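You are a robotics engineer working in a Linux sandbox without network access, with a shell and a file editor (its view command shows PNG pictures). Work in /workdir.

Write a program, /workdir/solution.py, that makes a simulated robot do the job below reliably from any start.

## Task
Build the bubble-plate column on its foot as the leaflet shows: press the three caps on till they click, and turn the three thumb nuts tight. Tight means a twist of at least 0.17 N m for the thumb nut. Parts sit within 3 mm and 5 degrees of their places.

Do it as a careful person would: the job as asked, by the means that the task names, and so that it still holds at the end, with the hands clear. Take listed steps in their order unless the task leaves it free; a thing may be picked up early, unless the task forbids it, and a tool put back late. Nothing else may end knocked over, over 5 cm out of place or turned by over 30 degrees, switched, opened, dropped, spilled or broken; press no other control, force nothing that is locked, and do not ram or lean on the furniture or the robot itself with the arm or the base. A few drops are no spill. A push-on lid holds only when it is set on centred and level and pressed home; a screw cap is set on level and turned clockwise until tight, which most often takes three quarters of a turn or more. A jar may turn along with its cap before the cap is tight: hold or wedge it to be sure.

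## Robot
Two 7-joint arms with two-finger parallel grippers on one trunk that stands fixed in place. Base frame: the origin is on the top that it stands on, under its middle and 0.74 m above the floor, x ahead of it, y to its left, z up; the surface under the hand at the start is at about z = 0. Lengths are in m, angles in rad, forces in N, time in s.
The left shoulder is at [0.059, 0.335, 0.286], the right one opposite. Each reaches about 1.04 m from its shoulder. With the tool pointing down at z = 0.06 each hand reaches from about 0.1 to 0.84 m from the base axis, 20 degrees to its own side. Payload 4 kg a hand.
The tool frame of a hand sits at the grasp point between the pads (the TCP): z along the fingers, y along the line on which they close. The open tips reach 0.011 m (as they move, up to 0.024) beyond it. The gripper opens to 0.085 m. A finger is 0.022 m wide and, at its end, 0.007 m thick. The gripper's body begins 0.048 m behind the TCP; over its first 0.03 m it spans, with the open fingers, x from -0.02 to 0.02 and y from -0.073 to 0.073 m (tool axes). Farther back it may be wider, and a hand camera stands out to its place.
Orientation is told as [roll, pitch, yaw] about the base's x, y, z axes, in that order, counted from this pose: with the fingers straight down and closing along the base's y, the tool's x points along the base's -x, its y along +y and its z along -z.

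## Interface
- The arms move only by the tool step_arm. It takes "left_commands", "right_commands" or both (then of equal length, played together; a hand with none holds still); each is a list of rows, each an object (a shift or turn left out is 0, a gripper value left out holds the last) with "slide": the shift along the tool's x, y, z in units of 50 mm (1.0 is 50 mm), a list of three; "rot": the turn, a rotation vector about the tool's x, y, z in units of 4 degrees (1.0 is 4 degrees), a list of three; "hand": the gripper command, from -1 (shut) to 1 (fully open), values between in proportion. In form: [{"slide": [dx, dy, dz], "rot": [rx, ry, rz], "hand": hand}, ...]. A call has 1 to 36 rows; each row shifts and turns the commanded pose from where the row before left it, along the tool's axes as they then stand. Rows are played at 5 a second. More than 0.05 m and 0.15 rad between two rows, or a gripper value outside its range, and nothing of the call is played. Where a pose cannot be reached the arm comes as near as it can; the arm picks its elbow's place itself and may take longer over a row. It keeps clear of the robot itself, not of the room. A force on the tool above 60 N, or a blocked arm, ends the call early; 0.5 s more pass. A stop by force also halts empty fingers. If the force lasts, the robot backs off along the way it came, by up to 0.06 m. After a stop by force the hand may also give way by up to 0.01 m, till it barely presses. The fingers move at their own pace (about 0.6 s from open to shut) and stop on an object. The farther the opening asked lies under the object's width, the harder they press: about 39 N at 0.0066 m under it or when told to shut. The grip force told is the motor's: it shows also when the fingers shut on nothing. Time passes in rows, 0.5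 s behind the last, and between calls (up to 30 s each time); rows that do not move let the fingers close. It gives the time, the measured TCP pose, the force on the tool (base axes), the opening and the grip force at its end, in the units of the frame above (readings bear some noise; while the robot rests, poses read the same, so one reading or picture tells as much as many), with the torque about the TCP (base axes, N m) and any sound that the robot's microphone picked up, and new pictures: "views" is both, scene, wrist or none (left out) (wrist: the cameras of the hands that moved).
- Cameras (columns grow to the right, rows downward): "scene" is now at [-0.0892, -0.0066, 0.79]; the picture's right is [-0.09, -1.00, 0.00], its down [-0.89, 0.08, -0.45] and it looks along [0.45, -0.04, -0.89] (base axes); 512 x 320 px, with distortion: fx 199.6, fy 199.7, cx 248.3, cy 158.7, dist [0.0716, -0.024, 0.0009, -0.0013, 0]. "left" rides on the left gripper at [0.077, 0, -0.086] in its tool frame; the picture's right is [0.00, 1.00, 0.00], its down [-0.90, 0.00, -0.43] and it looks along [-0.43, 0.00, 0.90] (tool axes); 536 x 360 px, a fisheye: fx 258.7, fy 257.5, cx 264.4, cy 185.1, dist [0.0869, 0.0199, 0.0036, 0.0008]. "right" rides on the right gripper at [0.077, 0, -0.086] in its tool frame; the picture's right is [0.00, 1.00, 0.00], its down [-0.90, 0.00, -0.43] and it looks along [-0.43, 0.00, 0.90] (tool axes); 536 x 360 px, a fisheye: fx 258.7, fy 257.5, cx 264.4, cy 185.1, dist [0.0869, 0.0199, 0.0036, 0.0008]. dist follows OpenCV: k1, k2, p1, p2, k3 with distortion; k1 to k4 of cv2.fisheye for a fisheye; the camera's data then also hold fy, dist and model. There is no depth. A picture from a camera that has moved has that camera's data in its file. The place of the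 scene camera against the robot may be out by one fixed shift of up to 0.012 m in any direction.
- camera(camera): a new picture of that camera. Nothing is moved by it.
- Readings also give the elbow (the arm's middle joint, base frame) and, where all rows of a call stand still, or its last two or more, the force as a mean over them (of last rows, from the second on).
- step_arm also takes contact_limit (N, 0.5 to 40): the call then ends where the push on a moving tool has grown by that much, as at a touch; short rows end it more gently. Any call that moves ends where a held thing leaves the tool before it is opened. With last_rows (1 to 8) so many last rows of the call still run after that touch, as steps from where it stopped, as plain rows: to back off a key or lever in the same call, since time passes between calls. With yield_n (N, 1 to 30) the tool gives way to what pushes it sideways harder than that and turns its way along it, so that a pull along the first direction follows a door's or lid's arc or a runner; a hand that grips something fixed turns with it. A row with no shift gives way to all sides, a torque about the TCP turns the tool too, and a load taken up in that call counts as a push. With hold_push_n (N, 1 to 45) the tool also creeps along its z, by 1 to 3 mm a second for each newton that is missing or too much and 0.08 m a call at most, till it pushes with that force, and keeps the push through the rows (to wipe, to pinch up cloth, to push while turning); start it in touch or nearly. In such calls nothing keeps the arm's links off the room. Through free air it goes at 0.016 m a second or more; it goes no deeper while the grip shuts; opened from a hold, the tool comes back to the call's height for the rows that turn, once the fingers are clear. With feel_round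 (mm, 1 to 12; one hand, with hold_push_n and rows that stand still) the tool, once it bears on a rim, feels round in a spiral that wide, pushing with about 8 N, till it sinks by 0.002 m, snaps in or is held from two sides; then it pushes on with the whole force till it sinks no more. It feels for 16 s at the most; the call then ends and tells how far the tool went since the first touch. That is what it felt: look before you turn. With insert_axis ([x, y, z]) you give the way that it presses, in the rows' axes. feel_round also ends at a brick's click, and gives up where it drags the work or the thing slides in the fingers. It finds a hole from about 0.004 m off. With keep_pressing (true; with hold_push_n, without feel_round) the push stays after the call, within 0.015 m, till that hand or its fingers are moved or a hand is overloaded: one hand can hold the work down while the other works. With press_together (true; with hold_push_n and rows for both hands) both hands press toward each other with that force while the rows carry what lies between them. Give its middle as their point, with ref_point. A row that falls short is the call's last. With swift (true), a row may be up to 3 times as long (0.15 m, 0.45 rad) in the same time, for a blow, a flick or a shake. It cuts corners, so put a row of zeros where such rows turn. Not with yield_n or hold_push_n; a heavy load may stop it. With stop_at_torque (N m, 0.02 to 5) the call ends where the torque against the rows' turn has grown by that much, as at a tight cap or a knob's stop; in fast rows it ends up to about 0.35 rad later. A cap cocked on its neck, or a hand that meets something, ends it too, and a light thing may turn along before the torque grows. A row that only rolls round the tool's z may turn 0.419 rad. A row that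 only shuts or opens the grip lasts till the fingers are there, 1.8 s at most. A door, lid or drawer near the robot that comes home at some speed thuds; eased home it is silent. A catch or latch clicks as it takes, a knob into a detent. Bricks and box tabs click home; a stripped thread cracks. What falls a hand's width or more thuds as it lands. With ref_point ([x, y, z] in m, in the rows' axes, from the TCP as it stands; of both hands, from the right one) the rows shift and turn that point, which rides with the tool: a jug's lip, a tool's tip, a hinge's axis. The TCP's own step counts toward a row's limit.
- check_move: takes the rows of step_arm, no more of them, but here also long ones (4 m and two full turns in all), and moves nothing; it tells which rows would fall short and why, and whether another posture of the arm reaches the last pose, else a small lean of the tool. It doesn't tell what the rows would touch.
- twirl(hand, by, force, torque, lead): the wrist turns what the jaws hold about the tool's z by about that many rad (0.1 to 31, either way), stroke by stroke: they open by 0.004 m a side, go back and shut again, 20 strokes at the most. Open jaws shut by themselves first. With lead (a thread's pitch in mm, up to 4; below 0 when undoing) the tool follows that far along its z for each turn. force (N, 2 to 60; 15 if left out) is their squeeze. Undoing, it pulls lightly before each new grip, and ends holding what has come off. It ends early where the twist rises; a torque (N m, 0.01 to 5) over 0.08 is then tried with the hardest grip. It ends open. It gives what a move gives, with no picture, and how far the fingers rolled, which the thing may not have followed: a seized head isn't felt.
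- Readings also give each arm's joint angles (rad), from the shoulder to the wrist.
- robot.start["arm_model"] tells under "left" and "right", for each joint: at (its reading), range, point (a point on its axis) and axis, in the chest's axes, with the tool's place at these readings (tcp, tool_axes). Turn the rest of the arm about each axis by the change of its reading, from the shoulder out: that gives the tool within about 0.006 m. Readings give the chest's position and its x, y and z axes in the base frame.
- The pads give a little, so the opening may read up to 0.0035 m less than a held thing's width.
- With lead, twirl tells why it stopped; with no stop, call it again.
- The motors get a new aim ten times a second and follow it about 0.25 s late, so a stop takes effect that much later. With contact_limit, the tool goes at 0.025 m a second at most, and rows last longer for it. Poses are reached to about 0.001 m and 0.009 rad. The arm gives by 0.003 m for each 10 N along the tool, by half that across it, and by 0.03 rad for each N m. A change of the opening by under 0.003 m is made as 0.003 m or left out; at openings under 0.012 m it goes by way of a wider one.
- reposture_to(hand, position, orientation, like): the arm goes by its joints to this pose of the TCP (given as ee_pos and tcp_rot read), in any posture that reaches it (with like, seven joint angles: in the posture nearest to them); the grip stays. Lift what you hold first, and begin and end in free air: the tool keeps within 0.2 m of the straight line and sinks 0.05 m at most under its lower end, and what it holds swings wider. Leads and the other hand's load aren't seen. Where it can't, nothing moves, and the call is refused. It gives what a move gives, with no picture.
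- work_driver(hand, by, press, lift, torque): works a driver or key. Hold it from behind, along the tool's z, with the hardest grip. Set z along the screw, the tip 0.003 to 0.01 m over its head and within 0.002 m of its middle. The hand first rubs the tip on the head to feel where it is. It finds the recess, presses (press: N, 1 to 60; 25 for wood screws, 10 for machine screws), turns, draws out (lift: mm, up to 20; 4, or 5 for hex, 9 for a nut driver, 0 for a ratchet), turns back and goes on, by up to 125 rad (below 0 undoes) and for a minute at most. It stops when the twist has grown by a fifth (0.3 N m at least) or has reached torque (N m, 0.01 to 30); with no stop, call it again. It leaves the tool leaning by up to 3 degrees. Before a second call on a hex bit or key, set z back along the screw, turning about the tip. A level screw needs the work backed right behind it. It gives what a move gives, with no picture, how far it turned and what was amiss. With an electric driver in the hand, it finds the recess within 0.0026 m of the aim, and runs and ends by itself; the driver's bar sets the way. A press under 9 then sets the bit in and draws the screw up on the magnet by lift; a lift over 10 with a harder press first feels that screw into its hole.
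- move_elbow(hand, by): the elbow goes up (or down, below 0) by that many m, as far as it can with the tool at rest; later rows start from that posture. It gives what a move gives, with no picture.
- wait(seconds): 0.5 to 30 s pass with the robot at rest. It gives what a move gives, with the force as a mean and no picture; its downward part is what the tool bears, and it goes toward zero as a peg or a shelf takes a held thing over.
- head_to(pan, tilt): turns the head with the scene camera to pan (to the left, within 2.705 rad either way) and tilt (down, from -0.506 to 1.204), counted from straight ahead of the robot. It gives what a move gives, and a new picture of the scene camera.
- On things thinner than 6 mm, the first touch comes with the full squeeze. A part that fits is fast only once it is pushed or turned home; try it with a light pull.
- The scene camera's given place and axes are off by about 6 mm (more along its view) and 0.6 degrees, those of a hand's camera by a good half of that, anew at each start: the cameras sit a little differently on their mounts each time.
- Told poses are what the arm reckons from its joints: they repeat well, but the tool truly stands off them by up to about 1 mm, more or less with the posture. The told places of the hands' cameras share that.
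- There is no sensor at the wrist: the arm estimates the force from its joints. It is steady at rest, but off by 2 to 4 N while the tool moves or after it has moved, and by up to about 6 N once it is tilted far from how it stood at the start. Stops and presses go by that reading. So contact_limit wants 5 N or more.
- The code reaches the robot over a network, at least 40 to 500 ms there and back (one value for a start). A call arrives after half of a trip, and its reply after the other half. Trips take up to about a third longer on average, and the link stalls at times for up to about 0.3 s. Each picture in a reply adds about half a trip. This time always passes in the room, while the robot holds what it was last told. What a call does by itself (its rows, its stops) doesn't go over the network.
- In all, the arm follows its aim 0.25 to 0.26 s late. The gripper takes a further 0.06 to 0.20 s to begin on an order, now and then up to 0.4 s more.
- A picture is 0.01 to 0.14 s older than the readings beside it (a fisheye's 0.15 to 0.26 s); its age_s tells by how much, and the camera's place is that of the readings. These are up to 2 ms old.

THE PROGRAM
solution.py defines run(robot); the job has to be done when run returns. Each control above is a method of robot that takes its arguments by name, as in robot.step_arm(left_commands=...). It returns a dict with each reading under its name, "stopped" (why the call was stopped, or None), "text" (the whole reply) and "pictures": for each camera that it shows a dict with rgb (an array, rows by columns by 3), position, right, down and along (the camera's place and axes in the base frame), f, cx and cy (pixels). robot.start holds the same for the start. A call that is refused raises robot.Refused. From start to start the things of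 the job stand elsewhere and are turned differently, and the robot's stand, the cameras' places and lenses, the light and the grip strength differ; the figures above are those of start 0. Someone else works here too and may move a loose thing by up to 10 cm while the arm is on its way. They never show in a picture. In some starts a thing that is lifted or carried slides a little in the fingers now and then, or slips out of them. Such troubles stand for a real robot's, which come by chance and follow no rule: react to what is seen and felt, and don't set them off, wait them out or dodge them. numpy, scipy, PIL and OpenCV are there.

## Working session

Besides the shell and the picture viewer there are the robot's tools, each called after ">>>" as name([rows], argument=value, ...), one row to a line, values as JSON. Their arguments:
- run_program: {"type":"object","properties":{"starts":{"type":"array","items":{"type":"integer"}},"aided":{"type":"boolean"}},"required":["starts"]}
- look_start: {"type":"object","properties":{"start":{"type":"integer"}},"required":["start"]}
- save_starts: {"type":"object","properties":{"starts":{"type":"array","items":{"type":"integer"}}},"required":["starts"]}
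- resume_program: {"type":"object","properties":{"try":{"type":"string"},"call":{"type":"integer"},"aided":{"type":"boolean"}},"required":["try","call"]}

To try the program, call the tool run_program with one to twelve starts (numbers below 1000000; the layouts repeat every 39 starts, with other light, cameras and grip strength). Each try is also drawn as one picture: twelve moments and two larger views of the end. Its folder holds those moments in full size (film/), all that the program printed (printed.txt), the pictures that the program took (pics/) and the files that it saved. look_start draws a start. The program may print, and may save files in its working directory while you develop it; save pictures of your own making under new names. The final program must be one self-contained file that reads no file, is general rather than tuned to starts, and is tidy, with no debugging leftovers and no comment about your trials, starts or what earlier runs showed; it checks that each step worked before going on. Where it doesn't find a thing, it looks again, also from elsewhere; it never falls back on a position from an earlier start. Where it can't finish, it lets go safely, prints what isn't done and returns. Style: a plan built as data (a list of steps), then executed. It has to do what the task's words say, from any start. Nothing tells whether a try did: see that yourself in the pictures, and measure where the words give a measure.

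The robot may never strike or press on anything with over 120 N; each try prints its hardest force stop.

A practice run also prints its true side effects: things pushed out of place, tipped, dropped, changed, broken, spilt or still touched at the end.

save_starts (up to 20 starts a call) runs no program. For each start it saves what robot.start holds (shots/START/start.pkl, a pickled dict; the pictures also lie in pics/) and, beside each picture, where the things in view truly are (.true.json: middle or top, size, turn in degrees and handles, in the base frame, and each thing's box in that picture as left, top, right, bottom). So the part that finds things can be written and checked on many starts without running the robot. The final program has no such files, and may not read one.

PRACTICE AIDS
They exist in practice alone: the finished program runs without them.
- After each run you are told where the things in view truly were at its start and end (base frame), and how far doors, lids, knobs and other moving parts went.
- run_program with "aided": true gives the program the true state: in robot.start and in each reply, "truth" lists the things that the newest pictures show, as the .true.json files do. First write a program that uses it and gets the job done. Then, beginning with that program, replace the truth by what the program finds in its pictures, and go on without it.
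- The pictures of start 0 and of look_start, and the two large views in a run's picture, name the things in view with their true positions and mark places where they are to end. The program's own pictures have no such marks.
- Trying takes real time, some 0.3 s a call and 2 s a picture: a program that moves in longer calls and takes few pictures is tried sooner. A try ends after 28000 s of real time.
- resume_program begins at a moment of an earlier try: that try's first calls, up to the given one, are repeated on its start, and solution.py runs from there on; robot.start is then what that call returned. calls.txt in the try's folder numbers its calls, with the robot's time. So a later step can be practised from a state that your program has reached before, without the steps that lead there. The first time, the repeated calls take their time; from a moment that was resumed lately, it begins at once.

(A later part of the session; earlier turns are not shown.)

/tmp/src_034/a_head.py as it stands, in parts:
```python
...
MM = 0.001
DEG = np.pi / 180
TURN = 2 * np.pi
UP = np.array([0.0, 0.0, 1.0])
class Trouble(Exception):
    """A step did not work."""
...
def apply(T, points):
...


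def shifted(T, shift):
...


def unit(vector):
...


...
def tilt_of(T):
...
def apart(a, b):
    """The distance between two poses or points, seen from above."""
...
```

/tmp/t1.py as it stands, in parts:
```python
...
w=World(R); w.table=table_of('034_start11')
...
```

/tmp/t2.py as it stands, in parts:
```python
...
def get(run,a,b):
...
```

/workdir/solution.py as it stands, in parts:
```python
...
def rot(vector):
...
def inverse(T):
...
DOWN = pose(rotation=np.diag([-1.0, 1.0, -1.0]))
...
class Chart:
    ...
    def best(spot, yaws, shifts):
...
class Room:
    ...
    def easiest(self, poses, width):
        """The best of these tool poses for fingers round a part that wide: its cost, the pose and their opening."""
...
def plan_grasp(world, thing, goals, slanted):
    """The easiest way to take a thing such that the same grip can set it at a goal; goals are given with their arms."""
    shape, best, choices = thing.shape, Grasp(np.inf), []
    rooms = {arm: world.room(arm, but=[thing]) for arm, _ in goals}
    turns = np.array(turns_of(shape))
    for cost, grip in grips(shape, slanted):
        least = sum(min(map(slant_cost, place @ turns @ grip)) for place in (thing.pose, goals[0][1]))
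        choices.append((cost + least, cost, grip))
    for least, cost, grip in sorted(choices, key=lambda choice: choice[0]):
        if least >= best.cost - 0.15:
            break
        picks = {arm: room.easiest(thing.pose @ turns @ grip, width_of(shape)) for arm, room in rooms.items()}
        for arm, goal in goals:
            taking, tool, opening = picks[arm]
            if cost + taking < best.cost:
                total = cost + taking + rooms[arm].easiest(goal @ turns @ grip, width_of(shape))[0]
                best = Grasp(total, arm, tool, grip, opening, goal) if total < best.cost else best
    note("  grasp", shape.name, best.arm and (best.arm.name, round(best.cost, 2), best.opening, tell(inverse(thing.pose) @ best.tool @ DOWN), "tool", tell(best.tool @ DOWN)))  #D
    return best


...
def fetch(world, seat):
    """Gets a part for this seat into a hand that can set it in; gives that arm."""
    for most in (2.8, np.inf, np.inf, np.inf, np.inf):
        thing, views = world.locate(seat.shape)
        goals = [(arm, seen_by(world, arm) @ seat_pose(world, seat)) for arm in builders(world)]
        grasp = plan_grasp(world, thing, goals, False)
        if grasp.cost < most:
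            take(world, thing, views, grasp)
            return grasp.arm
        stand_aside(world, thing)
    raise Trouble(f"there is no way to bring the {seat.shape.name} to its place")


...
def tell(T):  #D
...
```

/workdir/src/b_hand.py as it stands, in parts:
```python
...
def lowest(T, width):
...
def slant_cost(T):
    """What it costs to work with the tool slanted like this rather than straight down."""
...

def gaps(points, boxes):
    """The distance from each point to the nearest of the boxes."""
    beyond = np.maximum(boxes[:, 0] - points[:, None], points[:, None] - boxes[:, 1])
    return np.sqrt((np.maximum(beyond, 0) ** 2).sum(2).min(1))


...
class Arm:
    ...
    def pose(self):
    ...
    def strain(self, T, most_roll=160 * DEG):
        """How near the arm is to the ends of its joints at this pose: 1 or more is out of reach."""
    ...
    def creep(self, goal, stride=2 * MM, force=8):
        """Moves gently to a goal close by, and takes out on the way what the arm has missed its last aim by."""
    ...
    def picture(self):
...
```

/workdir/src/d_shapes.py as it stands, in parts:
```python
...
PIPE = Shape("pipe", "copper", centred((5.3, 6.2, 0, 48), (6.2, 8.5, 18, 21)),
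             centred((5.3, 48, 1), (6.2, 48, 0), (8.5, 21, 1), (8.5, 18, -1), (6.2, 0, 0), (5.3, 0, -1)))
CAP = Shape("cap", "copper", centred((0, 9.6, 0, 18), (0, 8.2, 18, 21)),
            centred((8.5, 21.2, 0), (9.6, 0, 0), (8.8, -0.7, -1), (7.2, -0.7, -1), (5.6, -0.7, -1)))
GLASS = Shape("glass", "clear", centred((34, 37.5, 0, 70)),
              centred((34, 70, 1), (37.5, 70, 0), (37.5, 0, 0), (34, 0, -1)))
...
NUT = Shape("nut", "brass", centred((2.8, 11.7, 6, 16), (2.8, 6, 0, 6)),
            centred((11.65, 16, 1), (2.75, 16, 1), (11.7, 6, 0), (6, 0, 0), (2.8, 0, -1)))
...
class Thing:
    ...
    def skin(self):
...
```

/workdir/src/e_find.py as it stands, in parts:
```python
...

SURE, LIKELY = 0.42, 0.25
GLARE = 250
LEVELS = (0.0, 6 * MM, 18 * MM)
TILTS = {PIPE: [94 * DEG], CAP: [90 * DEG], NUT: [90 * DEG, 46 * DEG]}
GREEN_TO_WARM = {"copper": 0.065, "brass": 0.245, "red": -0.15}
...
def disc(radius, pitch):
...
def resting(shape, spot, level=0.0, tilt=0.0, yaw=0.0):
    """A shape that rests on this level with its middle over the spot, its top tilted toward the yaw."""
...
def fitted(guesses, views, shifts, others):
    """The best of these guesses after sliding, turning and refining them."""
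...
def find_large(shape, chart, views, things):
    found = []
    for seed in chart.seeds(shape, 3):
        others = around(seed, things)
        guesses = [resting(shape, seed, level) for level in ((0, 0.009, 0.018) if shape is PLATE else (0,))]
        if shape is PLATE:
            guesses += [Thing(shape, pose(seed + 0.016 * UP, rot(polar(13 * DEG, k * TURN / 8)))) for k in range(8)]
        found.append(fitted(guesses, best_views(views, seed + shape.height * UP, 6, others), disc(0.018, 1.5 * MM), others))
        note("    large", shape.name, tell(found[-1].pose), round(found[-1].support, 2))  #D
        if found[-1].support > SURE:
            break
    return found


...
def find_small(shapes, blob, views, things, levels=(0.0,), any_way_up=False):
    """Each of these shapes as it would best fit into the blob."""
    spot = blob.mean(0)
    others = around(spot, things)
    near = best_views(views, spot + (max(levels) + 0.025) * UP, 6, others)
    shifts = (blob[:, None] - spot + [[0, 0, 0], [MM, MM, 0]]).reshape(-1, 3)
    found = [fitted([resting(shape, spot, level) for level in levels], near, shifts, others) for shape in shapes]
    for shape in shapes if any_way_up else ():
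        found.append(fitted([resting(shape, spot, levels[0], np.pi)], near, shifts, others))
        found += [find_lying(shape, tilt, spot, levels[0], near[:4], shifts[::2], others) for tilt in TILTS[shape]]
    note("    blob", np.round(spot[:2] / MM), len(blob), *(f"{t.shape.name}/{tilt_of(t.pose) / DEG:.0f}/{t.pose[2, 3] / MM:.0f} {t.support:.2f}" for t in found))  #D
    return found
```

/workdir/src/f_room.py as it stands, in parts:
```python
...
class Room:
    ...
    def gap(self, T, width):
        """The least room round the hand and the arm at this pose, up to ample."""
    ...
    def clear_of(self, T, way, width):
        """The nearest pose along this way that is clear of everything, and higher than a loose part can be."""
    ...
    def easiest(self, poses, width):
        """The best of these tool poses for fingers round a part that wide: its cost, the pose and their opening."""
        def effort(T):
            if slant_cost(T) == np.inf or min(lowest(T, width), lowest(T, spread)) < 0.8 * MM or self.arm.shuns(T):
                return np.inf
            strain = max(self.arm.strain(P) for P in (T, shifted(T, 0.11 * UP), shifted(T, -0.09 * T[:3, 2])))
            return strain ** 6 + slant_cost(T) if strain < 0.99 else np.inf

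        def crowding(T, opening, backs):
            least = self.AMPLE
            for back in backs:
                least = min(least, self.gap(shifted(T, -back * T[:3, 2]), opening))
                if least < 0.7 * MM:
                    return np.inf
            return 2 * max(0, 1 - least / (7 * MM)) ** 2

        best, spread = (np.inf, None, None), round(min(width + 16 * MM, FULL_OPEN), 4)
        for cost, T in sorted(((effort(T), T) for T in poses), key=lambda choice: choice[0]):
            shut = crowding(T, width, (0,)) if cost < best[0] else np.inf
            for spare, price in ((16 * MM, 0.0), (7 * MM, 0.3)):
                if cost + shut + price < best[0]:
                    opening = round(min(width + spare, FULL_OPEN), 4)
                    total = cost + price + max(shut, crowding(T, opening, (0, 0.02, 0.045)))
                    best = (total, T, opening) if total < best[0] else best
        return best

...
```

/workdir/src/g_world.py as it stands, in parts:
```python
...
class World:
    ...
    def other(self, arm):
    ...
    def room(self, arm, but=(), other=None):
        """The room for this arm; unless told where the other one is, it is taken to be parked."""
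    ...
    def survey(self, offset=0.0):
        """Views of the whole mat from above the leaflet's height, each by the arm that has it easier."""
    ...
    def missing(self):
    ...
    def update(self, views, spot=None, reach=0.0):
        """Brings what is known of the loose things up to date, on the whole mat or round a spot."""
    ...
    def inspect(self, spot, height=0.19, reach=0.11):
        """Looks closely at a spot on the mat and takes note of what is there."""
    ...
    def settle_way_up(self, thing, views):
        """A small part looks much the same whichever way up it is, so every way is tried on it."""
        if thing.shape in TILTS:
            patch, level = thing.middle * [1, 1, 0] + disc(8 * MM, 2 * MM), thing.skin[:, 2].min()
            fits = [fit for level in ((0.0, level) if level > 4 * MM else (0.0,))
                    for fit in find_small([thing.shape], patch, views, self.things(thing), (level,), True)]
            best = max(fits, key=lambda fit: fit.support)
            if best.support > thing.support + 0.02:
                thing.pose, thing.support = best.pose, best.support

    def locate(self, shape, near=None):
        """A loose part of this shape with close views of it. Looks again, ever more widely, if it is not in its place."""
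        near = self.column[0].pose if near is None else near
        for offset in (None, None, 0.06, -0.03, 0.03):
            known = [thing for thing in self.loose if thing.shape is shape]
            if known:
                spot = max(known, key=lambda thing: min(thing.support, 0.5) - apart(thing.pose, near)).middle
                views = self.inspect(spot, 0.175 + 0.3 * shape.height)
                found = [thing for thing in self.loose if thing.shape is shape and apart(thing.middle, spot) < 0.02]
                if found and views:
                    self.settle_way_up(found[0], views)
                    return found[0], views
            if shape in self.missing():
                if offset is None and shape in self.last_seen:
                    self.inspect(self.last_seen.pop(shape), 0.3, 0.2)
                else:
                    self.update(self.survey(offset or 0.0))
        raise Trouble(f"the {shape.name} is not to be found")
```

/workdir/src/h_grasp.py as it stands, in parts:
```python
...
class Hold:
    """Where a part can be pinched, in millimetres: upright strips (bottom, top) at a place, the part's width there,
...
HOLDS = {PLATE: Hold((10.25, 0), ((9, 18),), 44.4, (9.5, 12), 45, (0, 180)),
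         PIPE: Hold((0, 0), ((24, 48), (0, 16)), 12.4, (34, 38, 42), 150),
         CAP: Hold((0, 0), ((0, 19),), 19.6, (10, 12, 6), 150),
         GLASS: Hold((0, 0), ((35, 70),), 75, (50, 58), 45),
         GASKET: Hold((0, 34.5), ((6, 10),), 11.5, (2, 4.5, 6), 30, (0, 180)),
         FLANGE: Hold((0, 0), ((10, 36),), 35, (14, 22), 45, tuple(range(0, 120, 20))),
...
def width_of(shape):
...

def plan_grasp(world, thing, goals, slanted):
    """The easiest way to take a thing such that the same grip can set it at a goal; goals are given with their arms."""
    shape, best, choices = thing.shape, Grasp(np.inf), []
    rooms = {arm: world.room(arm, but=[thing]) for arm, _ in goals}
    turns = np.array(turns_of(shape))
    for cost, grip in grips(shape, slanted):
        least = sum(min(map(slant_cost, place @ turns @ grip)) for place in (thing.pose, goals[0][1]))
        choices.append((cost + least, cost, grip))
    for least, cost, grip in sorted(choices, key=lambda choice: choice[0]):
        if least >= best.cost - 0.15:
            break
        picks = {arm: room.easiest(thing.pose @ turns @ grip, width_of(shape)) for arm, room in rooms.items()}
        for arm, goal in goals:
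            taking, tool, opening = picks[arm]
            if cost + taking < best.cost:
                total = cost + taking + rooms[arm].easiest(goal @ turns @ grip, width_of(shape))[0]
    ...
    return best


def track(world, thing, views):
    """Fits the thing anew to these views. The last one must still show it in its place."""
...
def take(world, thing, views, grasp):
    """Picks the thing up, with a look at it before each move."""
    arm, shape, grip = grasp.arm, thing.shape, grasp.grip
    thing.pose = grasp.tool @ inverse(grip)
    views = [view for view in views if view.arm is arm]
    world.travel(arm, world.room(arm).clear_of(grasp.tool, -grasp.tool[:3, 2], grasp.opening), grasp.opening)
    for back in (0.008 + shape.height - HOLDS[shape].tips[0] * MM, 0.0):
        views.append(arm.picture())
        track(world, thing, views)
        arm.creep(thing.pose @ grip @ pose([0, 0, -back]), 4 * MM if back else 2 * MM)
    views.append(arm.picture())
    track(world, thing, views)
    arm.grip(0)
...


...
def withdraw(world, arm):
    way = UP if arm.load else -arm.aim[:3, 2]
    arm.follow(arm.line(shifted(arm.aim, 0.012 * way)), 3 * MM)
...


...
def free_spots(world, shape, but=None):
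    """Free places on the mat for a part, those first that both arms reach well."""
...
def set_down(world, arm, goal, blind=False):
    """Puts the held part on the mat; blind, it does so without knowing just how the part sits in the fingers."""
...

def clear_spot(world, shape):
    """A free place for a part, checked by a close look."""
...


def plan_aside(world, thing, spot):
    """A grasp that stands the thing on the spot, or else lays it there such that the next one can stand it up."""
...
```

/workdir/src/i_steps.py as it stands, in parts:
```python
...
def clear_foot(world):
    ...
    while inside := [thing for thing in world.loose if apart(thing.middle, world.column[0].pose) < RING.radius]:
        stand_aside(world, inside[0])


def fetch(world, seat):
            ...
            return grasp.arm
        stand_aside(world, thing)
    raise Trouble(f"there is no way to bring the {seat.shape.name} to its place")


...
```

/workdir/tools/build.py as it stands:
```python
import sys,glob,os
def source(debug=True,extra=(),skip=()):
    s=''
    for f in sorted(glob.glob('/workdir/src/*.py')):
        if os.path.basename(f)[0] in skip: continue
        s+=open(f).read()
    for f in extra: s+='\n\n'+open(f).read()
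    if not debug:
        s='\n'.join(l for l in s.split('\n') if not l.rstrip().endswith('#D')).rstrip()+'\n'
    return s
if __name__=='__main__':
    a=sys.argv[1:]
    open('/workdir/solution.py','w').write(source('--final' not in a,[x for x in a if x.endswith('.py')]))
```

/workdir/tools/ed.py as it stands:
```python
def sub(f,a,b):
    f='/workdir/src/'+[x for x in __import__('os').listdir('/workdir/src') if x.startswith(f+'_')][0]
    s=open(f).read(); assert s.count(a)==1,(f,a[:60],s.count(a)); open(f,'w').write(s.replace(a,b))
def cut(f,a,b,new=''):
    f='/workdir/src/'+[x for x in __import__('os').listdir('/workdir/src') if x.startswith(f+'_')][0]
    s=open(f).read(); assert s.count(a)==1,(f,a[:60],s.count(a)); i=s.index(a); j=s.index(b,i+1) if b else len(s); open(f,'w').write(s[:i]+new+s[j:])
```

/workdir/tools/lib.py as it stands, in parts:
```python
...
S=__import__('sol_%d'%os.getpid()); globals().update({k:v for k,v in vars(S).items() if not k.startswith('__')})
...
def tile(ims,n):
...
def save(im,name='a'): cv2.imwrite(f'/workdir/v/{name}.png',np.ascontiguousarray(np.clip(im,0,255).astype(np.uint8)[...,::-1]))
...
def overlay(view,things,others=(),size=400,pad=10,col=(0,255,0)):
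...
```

```bash
cd /workdir; cp -r src /tmp/src_037; cat > /tmp/e1.py <<'E'
import sys; sys.path.insert(0,'tools')
from ed import *
# --- approach and retreat run upward
sub('b','''def gaps(points, boxes):''','''def outward(T):
    """The way on which the fingers come to a part and leave it: as straight up as their pads allow."""
    return unit(UP - T[2, 1] * T[:3, 1])


def gaps(points, boxes):''')
sub('f','''            strain = max(self.arm.strain(P) for P in (T, shifted(T, 0.11 * UP), shifted(T, -0.09 * T[:3, 2])))
            return strain ** 6 + slant_cost(T) if strain < 0.99 else np.inf
''','''            strain = max(self.arm.strain(T), self.arm.strain(shifted(T, 0.11 * UP)))
            return strain ** 6 + slant_cost(T) + 4 * T[2, 1] ** 2 if strain < 0.99 else np.inf
''')
sub('f','self.gap(shifted(T, -back * T[:3, 2]), opening)','self.gap(shifted(T, back * outward(T)), opening)')
sub('f','crowding(T, opening, (0, 0.02, 0.045))','crowding(T, opening, (0, 0.02, 0.045, 0.08))')
sub('h','''world.room(arm).clear_of(grasp.tool, -grasp.tool[:3, 2], grasp.opening), grasp.opening)
    for back in (0.008 + shape.height - HOLDS[shape].tips[0] * MM, 0.0):
        views.append(arm.picture())
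        track(world, thing, views)
        arm.creep(thing.pose @ grip @ pose([0, 0, -back]), 4 * MM if back else 2 * MM)
''','''world.room(arm).clear_of(grasp.tool, way, grasp.opening), grasp.opening)
    for back in (0.008 + thing.skin[:, 2].max() - lowest(grasp.tool, width_of(shape)), 0.0):
        views.append(arm.picture())
        track(world, thing, views)
        arm.creep(shifted(thing.pose @ grip, back * way), 4 * MM if back else 2 * MM)
''')
sub('h','''    arm, shape, grip = grasp.arm, thing.shape, grasp.grip
''','''    arm, shape, grip, way = grasp.arm, thing.shape, grasp.grip, outward(grasp.tool)
''')
sub('h','way = UP if arm.load else -arm.aim[:3, 2]','way = UP if arm.load else outward(arm.aim)')
# --- standing aside
cut('h','def clear_spot(world, shape):',None,'''def plan_aside(world, thing):
    """A grasp that stands the thing on a free spot, or else lays it there such that the next one can stand it up."""
    def plan(start, goals):
        return plan_grasp(world, start, [(arm, goal) for goal in goals for arm in world.arms], True, thing)

    shape, spots = thing.shape, []
    for spot in free_spots(world, shape, thing):
        if len(spots) < 3 and all(apart(spot, other) > 0.09 for other in spots):
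            spots.append(spot)
    for spot in spots:
        if (grasp := plan(thing, [pose(spot)])).arm is not None:
            return grasp
    for spot, short in itertools.product(spots if shape in TILTS else (), (0, 15 * DEG)):
        tilt = TILTS[shape][0]
        yaws = sorted(np.arange(0, TURN, 45 * DEG), key=lambda yaw: plan(resting(shape, spot, 0.0, tilt, yaw), [pose(spot)]).cost)
        if (grasp := plan(thing, [resting(shape, spot, 0.0, tilt + short, yaw).pose for yaw in yaws[:4]])).arm is not None:
            return grasp
    return None


def stand_aside(world, thing, views, make_room=True):
    """Moves a part toward standing upright on a free spot, where it can be taken straight from above."""
    grasp = plan_aside(world, thing)
    if grasp is None:
        space = {other: apart(other.middle, thing.middle) - other.shape.radius for other in world.loose if other is not thing}
        neighbour = min(space, key=space.get, default=None)
        if not make_room or neighbour is None or space[neighbour] > 0.1:
            raise Trouble(f"there is no way to take the {thing.shape.name}")
        return stand_aside(world, *world.locate(neighbour.shape, neighbour.middle), False)
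    spot = apply(grasp.goal, thing.shape.middle)
    world.inspect(spot, 0.25, 0.13)
    if not any(apart(spot, free) < 0.01 for free in free_spots(world, thing.shape, thing)):
        raise Trouble(f"the spot for the {thing.shape.name} is not free")
    take(world, thing, views, grasp)
    set_down(world, grasp.arm, grasp.goal)
''')
sub('h','''def plan_grasp(world, thing, goals, slanted):''','''def plan_grasp(world, thing, goals, slanted, instead=None):''')
sub('h','world.room(arm, but=[thing]) for arm, _ in goals','world.room(arm, but=[thing, instead]) for arm, _ in goals')
sub('i','stand_aside(world, inside[0])','stand_aside(world, *world.locate(inside[0].shape, inside[0].middle))')
sub('i','        stand_aside(world, thing)\n','        stand_aside(world, thing, views)\n')
# --- doubtful finds
cut('g','    def locate(self, shape, near=None):',None,'''    def locate(self, shape, near=None):
        """A loose part of this shape with close views of it.

        Looks again, ever more widely, if it is not in its place or the views leave a doubt.
        """
        near, doubted = self.column[0].pose if near is None else near, []
        for offset in (None, None, 0.06, -0.03, 0.03):
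            known = [thing for thing in self.loose if thing.shape is shape]
            if known:
                spot = max(known, key=lambda thing: min(thing.support, 0.5) - apart(thing.pose, near)).middle
                views = self.inspect(spot, 0.175 + 0.3 * shape.height)
                found = [thing for thing in self.loose if thing.shape is shape and apart(thing.middle, spot) < 0.02]
                if found and views:
                    self.settle_way_up(found[0], views)
                    if found[0].support > (PLAIN if shape in (CAP, NUT) else SURE):
                        return found[0], views
                    doubted.append((found[0], views))
                    self.loose.remove(found[0])
            if shape in self.missing():
                if offset is None and shape in self.last_seen:
                    self.inspect(self.last_seen.pop(shape), 0.3, 0.2)
                else:
                    self.update(self.survey(offset or 0.0))
        if not doubted:
            raise Trouble(f"the {shape.name} is not to be found")
        thing, views = max(doubted, key=lambda doubt: doubt[0].support)
        self.loose = [other for other in self.loose if other.shape is not shape or other.support > SURE] + [thing]
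        return thing, views
''')
sub('e','SURE, LIKELY = 0.42, 0.25','PLAIN, SURE, LIKELY = 0.48, 0.42, 0.25')
# --- lying glass
sub('e','TILTS = {PIPE: [94 * DEG], CAP: [90 * DEG], NUT: [90 * DEG, 46 * DEG]}','TILTS = {PIPE: [94 * DEG], CAP: [90 * DEG], NUT: [90 * DEG, 46 * DEG], GLASS: [90 * DEG]}')
sub('e','''        found.append(fitted([resting(shape, spot, levels[0], np.pi)], near, shifts, others))
''','''        if shape is not GLASS:
            found.append(fitted([resting(shape, spot, levels[0], np.pi)], near, shifts, others))
''')
sub('e','''        if found[-1].support > SURE:
            break
    return found
''','''        if found[-1].support < SURE and shape in TILTS:
            found += find_small([shape], seed + disc(0.03, 3 * MM), views, things, any_way_up=True)
        if max(thing.support for thing in found) > SURE:
            break
    return found
''')
sub('g','''        """A small part looks much the same whichever way up it is, so every way is tried on it."""
        if thing.shape in TILTS:
            patch, level = thing.middle * [1, 1, 0] + disc(8 * MM, 2 * MM), thing.skin[:, 2].min()
''','''        """Some parts look much the same whichever way up they are, so every way is tried on them."""
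        if thing.shape in TILTS:
            reach = 0.7 * thing.shape.radius
            patch, level = thing.middle * [1, 1, 0] + disc(reach, min(reach / 4, 3 * MM)), thing.skin[:, 2].min()
''')
sub('h','GLASS: Hold((0, 0), ((35, 70),), 75, (50, 58), 45)','GLASS: Hold((0, 0), ((35, 70),), 75, (50, 58), 60)')
E
python3 /tmp/e1.py; grep -n "STEP glass" -A70 runs/037_start2/log.txt | grep "picture\|again\|large\|RESULT\|found" | cut -c1-140; grep -n "STEP glass" -A70 runs/037_start25/log.txt | grep "picture\|again\|large\|RESULT\|found" | cut -c1-140
```

```text
1855-      picture v338 left
1857-      picture v339 left
1860-      picture v340 left
1861-  again glass [ 279.8 -183.6    0.1] yaw -0.0 tilt 0.1 0.6
1870-      picture v341 right
1875-      picture v342 right
1880-      picture v343 right
1884-      picture v344 right
1896-      picture v345 right
1898-      picture v346 right
1900-      picture v347 right
1901-  again flange [ 413.7 -200.8   -0.2] yaw 80.3 tilt 0.4 0.73
1902-  again gasket [ 252.2 -340.8   -0.8] yaw -0.0 tilt 0.2 0.9
1903-    large glass [ 328.8 -287.2    0.1] yaw 0.0 tilt 0.3 0.35
1904-    large glass [ 561.  -298.2   -0. ] yaw 0.0 tilt 0.3 0.08
1905-    large glass [ 507.9 -235.4    0.1] yaw 0.0 tilt 0.6 0.08
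1906-  found glass [ 328.8 -287.2    0.1] yaw 0.0 tilt 0.3 0.35
1911-      picture v348 left
1913-      picture v349 left
1915-      picture v350 left
1916-  again flange [ 412.3 -199.4   -0.4] yaw 80.4 tilt 0.1 0.77
1917-  again gasket [ 250.9 -340.5    0.4] yaw 0.0 tilt 0.3 0.88
1918-  again glass [ 326.3 -289.9    0.3] yaw 0.0 tilt 0.7 0.3
1374-      picture v265 left
1376-      picture v266 left
1378-      picture v267 left
1379-  again glass [169.  -30.9  -0.5] yaw -0.0 tilt 0.1 0.57
1386-      picture v268 right
1391-      picture v269 right
1396-      picture v270 right
1400-      picture v271 right
1410-      picture v272 right
1412-      picture v273 right
1414-      picture v274 right
1415-  again cap [175.3  98.1  -0.5] yaw -0.0 tilt 0.3 0.69
1416-  again nut [367.6 310.7  13.7] yaw -90.3 tilt 95.7 0.27
1417-  again cap [384.9 126.4   0.2] yaw 0.0 tilt 0.7 0.29
1418-    large glass [175.9 199.3   0.1] yaw -0.0 tilt 0.4 0.31
1419-    large glass [385.9 253.2   0.4] yaw 0.0 tilt 0.3 0.07
1420-    large glass [319.7 326.   -0. ] yaw -0.0 tilt 0.2 0.07
1421-  found glass [175.9 199.3   0.1] yaw -0.0 tilt 0.4 0.31
1423-      picture v275 right
1425-      picture v276 right
1428-      picture v277 right
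1429-  again cap [175.5  97.9  -0.5] yaw -0.0 tilt 0.3 0.78
1430-  again glass [176.7 198.1   1.9] yaw 0.0 tilt 0.1 0.27
1431-RESULT glass [176.7 198.1   1.9] yaw 0.0 tilt 0.1 0.26961572982480164 TRUE-EST [ 1.3 -0.1  1.1] yaw 57.0 tilt 90
```

```bash
cd /workdir; cat > /tmp/t5.py <<'E'
import sys; sys.path.insert(0,'/tmp')
from t2 import *
S.note=lambda *a:None
ims=[]
for run,a,b,spot in [('037_start2',345,348,(0.3288,-0.2872)),('037_start2',348,351,(0.3288,-0.2872)),('037_start25',272,275,(0.176,0.199)),('037_start25',275,278,(0.176,0.199)),('037_start25',265,268,(0.169,-0.031)),('037_start2',338,341,(0.28,-0.184))]:
    V,T=get(run,a,b); t=[t for t in T if 'glass' in t['name']][0]; t0=time.time()
    F=find_small([GLASS],np.array([*spot,0])+[0.008,0.006,0]+disc(0.027,3*MM),V,[],(0.0,),True)
    b=max(F,key=lambda f:f.support)
    print('true',t['tilt'],t['yaw'],'|',*(f"{tilt_of(f.pose)/DEG:.0f}:{f.support:.2f}" for f in F),'|',np.round((b.middle-t['centre'])/MM,1),np.arctan2(b.pose[1,2],b.pose[0,2])/DEG,f"{time.time()-t0:.1f}s")
    ims+= [overlay(v,[b],size=250) for v in V[:2]]
save(tile(ims,4))
E
python3 /tmp/t5.py
cat > /tmp/t6.py <<'E'
import sys; sys.path.insert(0,'/tmp')
from t1 import *
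for shape in (GLASS,PIPE,NUT,CAP):
  for spot in ([0.38,-0.1,0],[0.2,0.3,0],[0.55,-0.35,0]):
    out=[];t0=time.time()
    for yaw in (0,90,180,270):
        th=resting(shape,np.array(spot),0,TILTS[shape][0],yaw*DEG); w.loose=[th]; n=0
        while tilt_of(th.pose)>0.1 and n<4:
            g=plan_aside(w,th); n+=1
            if g is None: n=-1; break
            th=Thing(shape,g.goal); w.loose=[th]
        out.append(f"{yaw}:{n}")
    print(shape.name,spot,*out,f"{time.time()-t0:.0f}s",flush=True)
E
python3 /tmp/t6.py
```

```text
true 90 36.0 | 0:0.36 90:0.52 | [ 1.7 -0.4  0. ] -54.18592616543348 1.1s
true 90 36.0 | 1:0.28 90:0.67 | [-0.5 -0.4  0.1] -53.82086571950421 1.3s
true 90 57.0 | 0:0.32 89:0.53 | [-0.1  0.7 -0.3] 145.48579900242424 1.0s
true 90 57.0 | 0:0.26 90:0.49 | [-0.3  0.2  0.2] 145.6508359856563 1.4s
true 0 -169.0 | 0:0.57 91:0.24 | [-0.   0.1 -0.4] -141.30932514889378 1.4s
true 0 1.0 | 0:0.60 91:0.21 | [-0.2 -0.6  0.1] 138.1023067392129 1.3s
glass [0.38, -0.1, 0] 0:1 90:1 180:1 270:1 6s
glass [0.2, 0.3, 0] 0:1 90:1 180:-1 270:1 117s
glass [0.55, -0.35, 0] 0:-1 90:1 180:1 270:1 69s
pipe [0.38, -0.1, 0] 0:1 90:1 180:1 270:1 3s
pipe [0.2, 0.3, 0] 0:1 90:1 180:2 270:1 9s
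pipe [0.55, -0.35, 0] 0:2 90:1 180:1 270:1 8s
nut [0.38, -0.1, 0] 0:1 90:1 180:1 270:1 4s
nut [0.2, 0.3, 0] 0:1 90:1 180:2 270:1 13s
nut [0.55, -0.35, 0] 0:2 90:1 180:1 270:1 9s
cap [0.38, -0.1, 0] 0:1 90:1 180:1 270:1 3s
cap [0.2, 0.3, 0] 0:1 90:1 180:2 270:1 10s
cap [0.55, -0.35, 0] 0:2 90:1 180:1 270:1 9s
```

```bash
cd /workdir; cat > /tmp/e2.py <<'E'
import sys; sys.path.insert(0,'tools')
from ed import *
cut('h','def plan_aside(world, thing):','def stand_aside(','''def plan_aside(world, thing):
    """A grasp that stands the thing on a free spot, or else lays it there such that the next one can stand it up."""
    def plan(start, goals):
        return plan_grasp(world, thing, [(arm, goal) for goal in goals for arm in world.arms], True, start)

    def lying(spot, yaw, short=0.0):
        return resting(shape, spot, 0.0, TILTS[shape][0] + short, yaw).pose

    shape, spots, starts = thing.shape, [], [thing.pose]
    for spot in free_spots(world, shape, thing):
        if len(spots) < 3 and all(apart(spot, other) > 0.09 for other in spots):
            spots.append(spot)
    if shape is GLASS:
        starts.append(thing.pose @ pose(shape.height * UP, rot([np.pi, 0, 0])))
    for spot, start in itertools.product(spots, starts):
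        if (grasp := plan(start, [pose(spot)])).arm is not None:
            return grasp
    for spot, short in itertools.product(spots if shape in TILTS else (), (0, 15 * DEG)):
        yaws = sorted(np.arange(0, TURN, 45 * DEG), key=lambda yaw: plan(lying(spot, yaw), [pose(spot)]).cost)
        if (grasp := plan(thing.pose, [lying(spot, yaw, short) for yaw in yaws[:4]])).arm is not None:
            return grasp
    return None


''')
sub('h','''def plan_grasp(world, thing, goals, slanted, instead=None):
    """The easiest way to take a thing such that the same grip can set it at a goal; goals are given with their arms."""
''','''def plan_grasp(world, thing, goals, slanted, start):
    """The easiest way to take a thing from a start such that the same grip can set it at a goal.

    Each goal is given with its arm.
    """
''')
sub('h','but=[thing, instead]','but=[thing]')
sub('h','for place in (thing.pose, goals[0][1])','for place in (start, goals[0][1])')
sub('h','room.easiest(thing.pose @ turns @ grip','room.easiest(start @ turns @ grip')
sub('h','tell(inverse(thing.pose) @ best.tool @ DOWN)','tell(inverse(start) @ best.tool @ DOWN)')
sub('i','plan_grasp(world, thing, goals, False)','plan_grasp(world, thing, goals, False, thing.pose)')
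E
python3 /tmp/e2.py; sed -i 's/for shape in (GLASS,PIPE,NUT,CAP)/for shape in (GLASS,)/' /tmp/t6.py; python3 /tmp/t6.py; python3 tools/build.py; python3 -m pyflakes solution.py 2>&1 | head
```

```text
glass [0.38, -0.1, 0] 0:1 90:1 180:1 270:1 6s
glass [0.2, 0.3, 0] 0:1 90:1 180:1 270:1 10s
glass [0.55, -0.35, 0] 0:1 90:1 180:1 270:1 5s
python3.13: No module named pyflakes
```

>>> run_program(starts=[11,5,4,9], aided=true)

```text
start 11: the program ran to its end; ended at 3706 s after 1747 calls; force stops 0; side effects: none; picture: runs/038_start11/film.png
truly, at the start (base frame, m): bubble plate middle [0.454, 0.251, 0.024], turned 5.0 degrees; overflow pipe middle [0.278, 0.224, 0.008], turned 177.0 degrees; sight glass middle [0.192, -0.079, 0.035], turned 36.0 degrees; red gasket middle [0.175, 0.092, 0.005], turned 112.0 degrees; brass flange middle [0.408, -0.123, 0.018], turned -178.0 degrees; bubble cap middle [0.204, 0.328, 0.011], turned 76.0 degrees; bubble cap middle [0.344, 0.274, 0.011], turned 12.0 degrees; bubble cap middle [0.3, 0.254, 0.011], turned -160.0 degrees; thumb nut middle [0.307, -0.325, 0.008], turned 51.0 degrees; thumb nut middle [0.36, -0.018, 0.008], turned 130.0 degrees; thumb nut middle [0.456, -0.232, 0.008], turned -136.0 degrees; leaflet middle [0.66, 0.169, 0.133], turned -90.0 degrees; plate rest middle [0.431, 0.312, 0.009], turned -110.0 degrees; peg block middle [0.38, 0.42, 0.015], turned -90.0 degrees
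truly, at the end (base frame, m): bubble plate middle [0.34, 0.101, 0.057], turned 30.0 degrees; overflow pipe middle [0.34, 0.1, 0.057], turned -133.0 degrees; sight glass middle [0.341, 0.1, 0.086], turned 156.0 degrees; brass flange middle [0.34, 0.099, 0.141], turned 150.0 degrees; bubble cap middle [0.35, 0.083, 0.062], turned 112.0 degrees; bubble cap middle [0.32, 0.101, 0.062], turned -15.0 degrees; bubble cap middle [0.35, 0.118, 0.062], turned 44.0 degrees; thumb nut middle [0.313, 0.147, 0.135], turned -92.0 degrees; thumb nut middle [0.394, 0.1, 0.135], turned 134.0 degrees; thumb nut middle [0.313, 0.053, 0.135], turned -25.0 degrees
set nut 1 on its rod: the nut does not sit in its place
set nut 2 on its rod: the right arm was stopped in row 1 (right hand): the held thing left the tool; the commanded pose is now the measured one
set nut 2 on its rod: the nut does not sit in its place
set nut 3 on its rod: the right arm was stopped in row 4 (right hand): the held thing left the tool; the commanded pose is now the measured one
The column is built: all three caps clicked and all three nuts are tight.

start 5: the program ran to its end; ended at 3574 s after 1571 calls; force stops 0; side effects: none; picture: runs/038_start5/film.png
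truly, at the start (base frame, m): bubble plate middle [0.372, 0.246, 0.023], turned -170.0 degrees; overflow pipe middle [0.298, 0.085, 0.032], turned 9.0 degrees; sight glass middle [0.484, -0.181, 0.035], turned 147.0 degrees; red gasket middle [0.125, -0.162, 0.005], turned 112.0 degrees; brass flange middle [0.409, -0.024, 0.018], turned 171.0 degrees; bubble cap middle [0.41, 0.098, 0.011], turned 20.0 degrees; bubble cap middle [0.153, 0.36, 0.011], turned -172.0 degrees; bubble cap middle [0.428, 0.402, 0.011], turned 9.0 degrees; thumb nut middle [0.228, -0.018, 0.008], turned -162.0 degrees; thumb nut middle [0.16, -0.051, 0.008], turned -164.0 degrees; thumb nut middle [0.337, -0.214, 0.008], turned 73.0 degrees; plate rest middle [0.314, 0.246, 0.009], turned -101.0 degrees; leaflet middle [0.595, 0.12, 0.133], turned -89.0 degrees; peg block middle [0.33, 0.42, 0.015], turned -90.0 degrees
truly, at the end (base frame, m): bubble plate middle [0.29, 0.1, 0.057], turned 150.0 degrees; overflow pipe middle [0.291, 0.1, 0.057], turned -127.0 degrees; brass flange middle [0.29, 0.1, 0.141], turned 150.0 degrees; bubble cap middle [0.301, 0.118, 0.062], turned 56.0 degrees; bubble cap middle [0.27, 0.1, 0.062], turned 89.0 degrees; bubble cap middle [0.301, 0.082, 0.062], turned -95.0 degrees; thumb nut middle [0.344, 0.1, 0.135], turned -106.0 degrees; thumb nut middle [0.263, 0.147, 0.135], turned -57.0 degrees; thumb nut middle [0.263, 0.053, 0.135], turned -36.0 degrees; peg block middle [0.33, 0.42, 0.015], turned -90.0 degrees
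slide the plate down the rods: the plate is no longer in its place
set cap 2 on its riser: the right arm does not get to its aim
The column is built: all three caps clicked and all three nuts are tight.

start 4: the program ran to its end; ended at 3020 s after 1460 calls; force stops 0; side effects: none; picture: runs/038_start4/film.png
truly, at the start (base frame, m): bubble plate middle [0.296, 0.026, 0.014], turned -106.0 degrees; overflow pipe middle [0.279, 0.525, 0.024], turned -72.0 degrees; sight glass middle [0.115, 0.093, 0.035], turned 104.0 degrees; red gasket middle [0.335, -0.239, 0.005], turned 30.0 degrees; brass flange middle [0.111, -0.178, 0.018], turned 158.0 degrees; bubble cap middle [0.314, 0.254, 0.011], turned 27.0 degrees; bubble cap middle [0.424, 0.105, 0.011], turned -83.0 degrees; bubble cap middle [0.113, 0.195, 0.011], turned -121.0 degrees; thumb nut middle [0.406, 0.018, 0.008], turned 53.0 degrees; thumb nut middle [0.296, -0.114, 0.008], turned -89.0 degrees; thumb nut middle [0.36, -0.084, 0.008], turned -93.0 degrees; leaflet middle [0.573, 0.021, 0.133], turned -93.0 degrees; plate rest middle [0.35, 0.33, 0.009], turned -90.0 degrees
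truly, at the end (base frame, m): bubble plate middle [0.29, 0.15, 0.057], turned -90.0 degrees; sight glass middle [0.291, 0.15, 0.085], turned -148.0 degrees; brass flange middle [0.29, 0.15, 0.141], turned 150.0 degrees; thumb nut middle [0.344, 0.15, 0.135], turned 47.0 degrees; thumb nut middle [0.263, 0.103, 0.135], turned 16.0 degrees; thumb nut middle [0.263, 0.197, 0.135], turned 171.0 degrees; peg block middle [0.33, 0.47, 0.015], turned -90.0 degrees
slide the flange onto the rods: the left arm was stopped in row 5 (left hand): the held thing left the tool; the commanded pose is now the measured one
set nut 3 on its rod: the nut is no longer in its place
The column is built: all three caps clicked and all three nuts are tight.

start 9: the program ran to its end; ended at 3729 s after 1867 calls; force stops 0; side effects: none; picture: runs/038_start9/film.png
truly, at the start (base frame, m): bubble plate middle [0.227, 0.104, 0.014], turned -167.0 degrees; overflow pipe middle [0.394, 0.326, 0.03], turned 113.0 degrees; sight glass middle [0.477, 0.053, 0.035], turned 83.0 degrees; red gasket middle [0.299, -0.142, 0.005], turned -94.0 degrees; brass flange middle [0.46, -0.094, 0.018], turned 0.0 degrees; bubble cap middle [0.227, 0.257, 0.011], turned 119.0 degrees; bubble cap middle [0.272, 0.265, 0.011], turned -38.0 degrees; bubble cap middle [0.325, 0.263, 0.011], turned 127.0 degrees; thumb nut middle [0.174, -0.199, 0.008], turned -129.0 degrees; thumb nut middle [0.202, -0.061, 0.008], turned 12.0 degrees; thumb nut middle [0.418, -0.272, 0.008], turned -101.0 degrees; plate rest middle [0.41, 0.309, 0.009], turned -118.0 degrees; leaflet middle [0.651, 0.072, 0.133], turned -93.0 degrees; peg block middle [0.38, 0.42, 0.015], turned -90.0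 degrees
truly, at the end (base frame, m): bubble plate middle [0.34, 0.1, 0.057], turned -90.0 degrees; sight glass middle [0.341, 0.1, 0.085], turned 88.0 degrees; brass flange middle [0.34, 0.1, 0.141], turned 30.0 degrees; thumb nut middle [0.313, 0.147, 0.135], turned 88.0 degrees; thumb nut middle [0.394, 0.1, 0.135], turned 34.0 degrees; thumb nut middle [0.313, 0.053, 0.135], turned -56.0 degrees
set cap 1 on its riser: the right arm was stopped in row 10 (right hand): the held thing left the tool; the commanded pose is now the measured one
set cap 1 on its riser: the right arm was stopped in row 5 (right hand): the held thing left the tool; the commanded pose is now the measured one
set cap 2 on its riser: the right arm was stopped in row 3 (right hand): the held thing left the tool; the commanded pose is now the measured one
set cap 3 on its riser: the left arm was stopped in row 8 (left hand): the held thing left the tool; the commanded pose is now the measured one
lay the gasket on the glass: the left arm was stopped in row 3 (left hand): the held thing left the tool; the commanded pose is now the measured one
set nut 3 on its rod: the right arm was stopped in row 7 (right hand): the held thing left the tool; the commanded pose is now the measured one
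The column is built: all three caps clicked and all three nuts are tight.
```

```bash
cd /workdir; python3 tools/sm.py 038; for s in 11 5 4 9; do echo == $s; sed -n '/STEP turn the three/,$p' runs/038_start$s/log.txt | grep "slip test\|round\|twirl" | sed 's/  */ /g; s/p \[.*q \[[^]]*\]//' | cut -c1-200 | tail -24 | head -$([ $s = 11 ] && echo 24 || echo 0); grep "  round" runs/038_start$s/log.txt; done
```

```text
038_start11 END 20 20 227 rounds 4
   199 [put the pipe into the ] grasp pipe None
   200 [put the pipe into the ] grasp pipe None
   201 [put the pipe into the ] grasp pipe None
   202 [put the pipe into the ] grasp pipe None
   206 [put the pipe into the ] grasp pipe None
   281 [put the pipe into the ] grasp pipe None
   582 [set cap 3 on its riser]  felt [-0.8 1.2 -0.7]
   859 [set nut 1 on its rod] TROUBLE the nut does not sit in its place
   926 [set nut 2 on its rod] TROUBLE the right arm was stopped in row 1 (right hand): the held thing left the tool; the
   991 [set nut 2 on its rod] TROUBLE the nut does not sit in its place
   1114 [set nut 3 on its rod] TROUBLE the right arm was stopped in row 4 (right hand): the held thing left the tool; the
   1137 [set nut 3 on its rod] grasp nut None
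   1138 [set nut 3 on its rod] grasp nut None
   1139 [set nut 3 on its rod] grasp nut None
038_start4 END 20 20 167 rounds 4
   434 [set cap 3 on its riser]  load [-0.7 0. -0.5] [-0.2 0.9 0. ] 0.86 0.75 TRUE-EST [0.2 0.3 2.4] yaw -149.0 tilt 0
   630 [slide the flange onto ] TROUBLE the left arm was stopped in row 5 (left hand): the held thing left the tool; the c
   680 [slide the flange onto ]  load [-0.1 -0. 10.4] [ 0.1 -0. 1.5] 0.82 0.77 TRUE-EST [ -0.4 -0.5 -10.9] yaw 148.0 tilt 0
   899 [set nut 3 on its rod] TROUBLE the nut is no longer in its place
038_start5 END 20 20 377 rounds 4
   214 [slide the plate down t] TROUBLE the plate is no longer in its place
   434 [set cap 2 on its riser] grasp cap None
   475 [set cap 2 on its riser] TROUBLE the right arm does not get to its aim
038_start9 END 20 20 279 rounds 2
   294 [set cap 1 on its riser] TROUBLE the right arm was stopped in row 10 (right hand): the held thing left the tool; th
   336 [set cap 1 on its riser] TROUBLE the right arm was stopped in row 5 (right hand): the held thing left the tool; the
   417 [set cap 2 on its riser] grasp cap None
   450 [set cap 2 on its riser] TROUBLE the right arm was stopped in row 3 (right hand): the held thing left the tool; the
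   491 [set cap 2 on its riser] grasp cap None
   558 [set cap 2 on its riser] grasp cap None
   559 [set cap 2 on its riser] grasp cap None
   560 [set cap 2 on its riser] grasp cap None
   561 [set cap 2 on its riser] grasp cap None
   562 [set cap 2 on its riser] grasp cap None
   568 [set cap 2 on its riser] grasp cap None
   708 [set cap 3 on its riser] grasp cap None
   744 [set cap 3 on its riser] TROUBLE the left arm was stopped in row 8 (left hand): the held thing left the tool; the c
   775 [set cap 3 on its riser] grasp cap None
== 11
 slip test 29.9 [23.9 23.9 23.9 23.9 23.9 23.9 23.9 23.9 23.9 23.9 23.9 23.9 23.9 23.9
 [3196] twirl hand=right by=2.6 lead=1.0 torque=0.22  {'fingers rolled': 2.601, 'strokes': 2}
 slip test 29.2 [23.9 23.9 23.9 23.9 23.9 23.9 23.9 23.9 23.9 23.9 23.9 23.9 23.9 23.9
 [3256] twirl hand=right by=2.6 lead=1.0 torque=0.22  {'fingers rolled': 2.601, 'strokes': 2}
 slip test 29.9 [24.3 24.3 24.3 24.3 24.3 24.3 24.3 24.3 24.3 24.3 24.3 24.3 24.3 24.3
 [3316] twirl hand=right by=2.6 lead=1.0 torque=0.22  the twist at the wrist rose to the torque asked for {'fingers rolled': 1.169, 'strokes': 3}
 round [False, False, False]
 slip test 29.2 [23.9 23.9 23.9 23.9 23.9 23.9 23.9 23.9 23.9 23.9 23.6 23.6 23.6 23.6
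 [3379] twirl hand=right by=2.6 lead=1.0 torque=0.22  {'fingers rolled': 2.601, 'strokes': 2}
 slip test 29.9 [23.6 23.6 23.6 23.6 23.6 23.6 23.6 23.6 23.6 23.6 23.6 23.6 23.6 23.6
 [3449] twirl hand=right by=2.6 lead=1.0 torque=0.22  {'fingers rolled': 2.601, 'strokes': 3}
 slip test 31.2 [23.6 23.6 23.9 24.3]
 round [False, False, True]
 slip test 30.1 [23.6 23.6 23.6 23.6 23.6 23.6 23.6 23.6 23.6 23.6 23.6 23.6 23.6 23.6
 [3530] twirl hand=right by=2.6 lead=1.0 torque=0.22  the twist at the wrist rose to the torque asked for {'fingers rolled': 0.471, 'strokes': 2}
 slip test 29.9 [23.9 23.9 23.9 23.9 23.9 23.9 23.9 23.9 23.9 23.9 23.9 23.9 23.9 23.9
 [3581] twirl hand=right by=2.6 lead=1.0 torque=0.22  the twist at the wrist rose to the torque asked for {'fingers rolled': 0.035, 'strokes': 2}
 slip test 31.0 [23.6 23.6 23.9 24.3]
 round [False, False, True]
 slip test 31.1 [23.6 23.6 23.6 23.6 23.6 23.9 24.3]
 slip test 30.5 [23.9 23.6 23.6 23.9 23.9 23.9 24.3]
 slip test 30.9 [23.6 23.6 23.9 24.3]
 round [True, True, True]
  round [False, False, False]
  round [False, False, True]
  round [False, False, True]
  round [True, True, True]
== 5
  round [False, False, False]
  round [False, False, False]
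  round [False, False, False]
  round [True, True, True]
== 4
  round [False, False, False]
  round [False, False, False]
  round [False, False, False]
  round [True, True, True]
== 9
  round [False, False, True]
  round [True, True, True]
```

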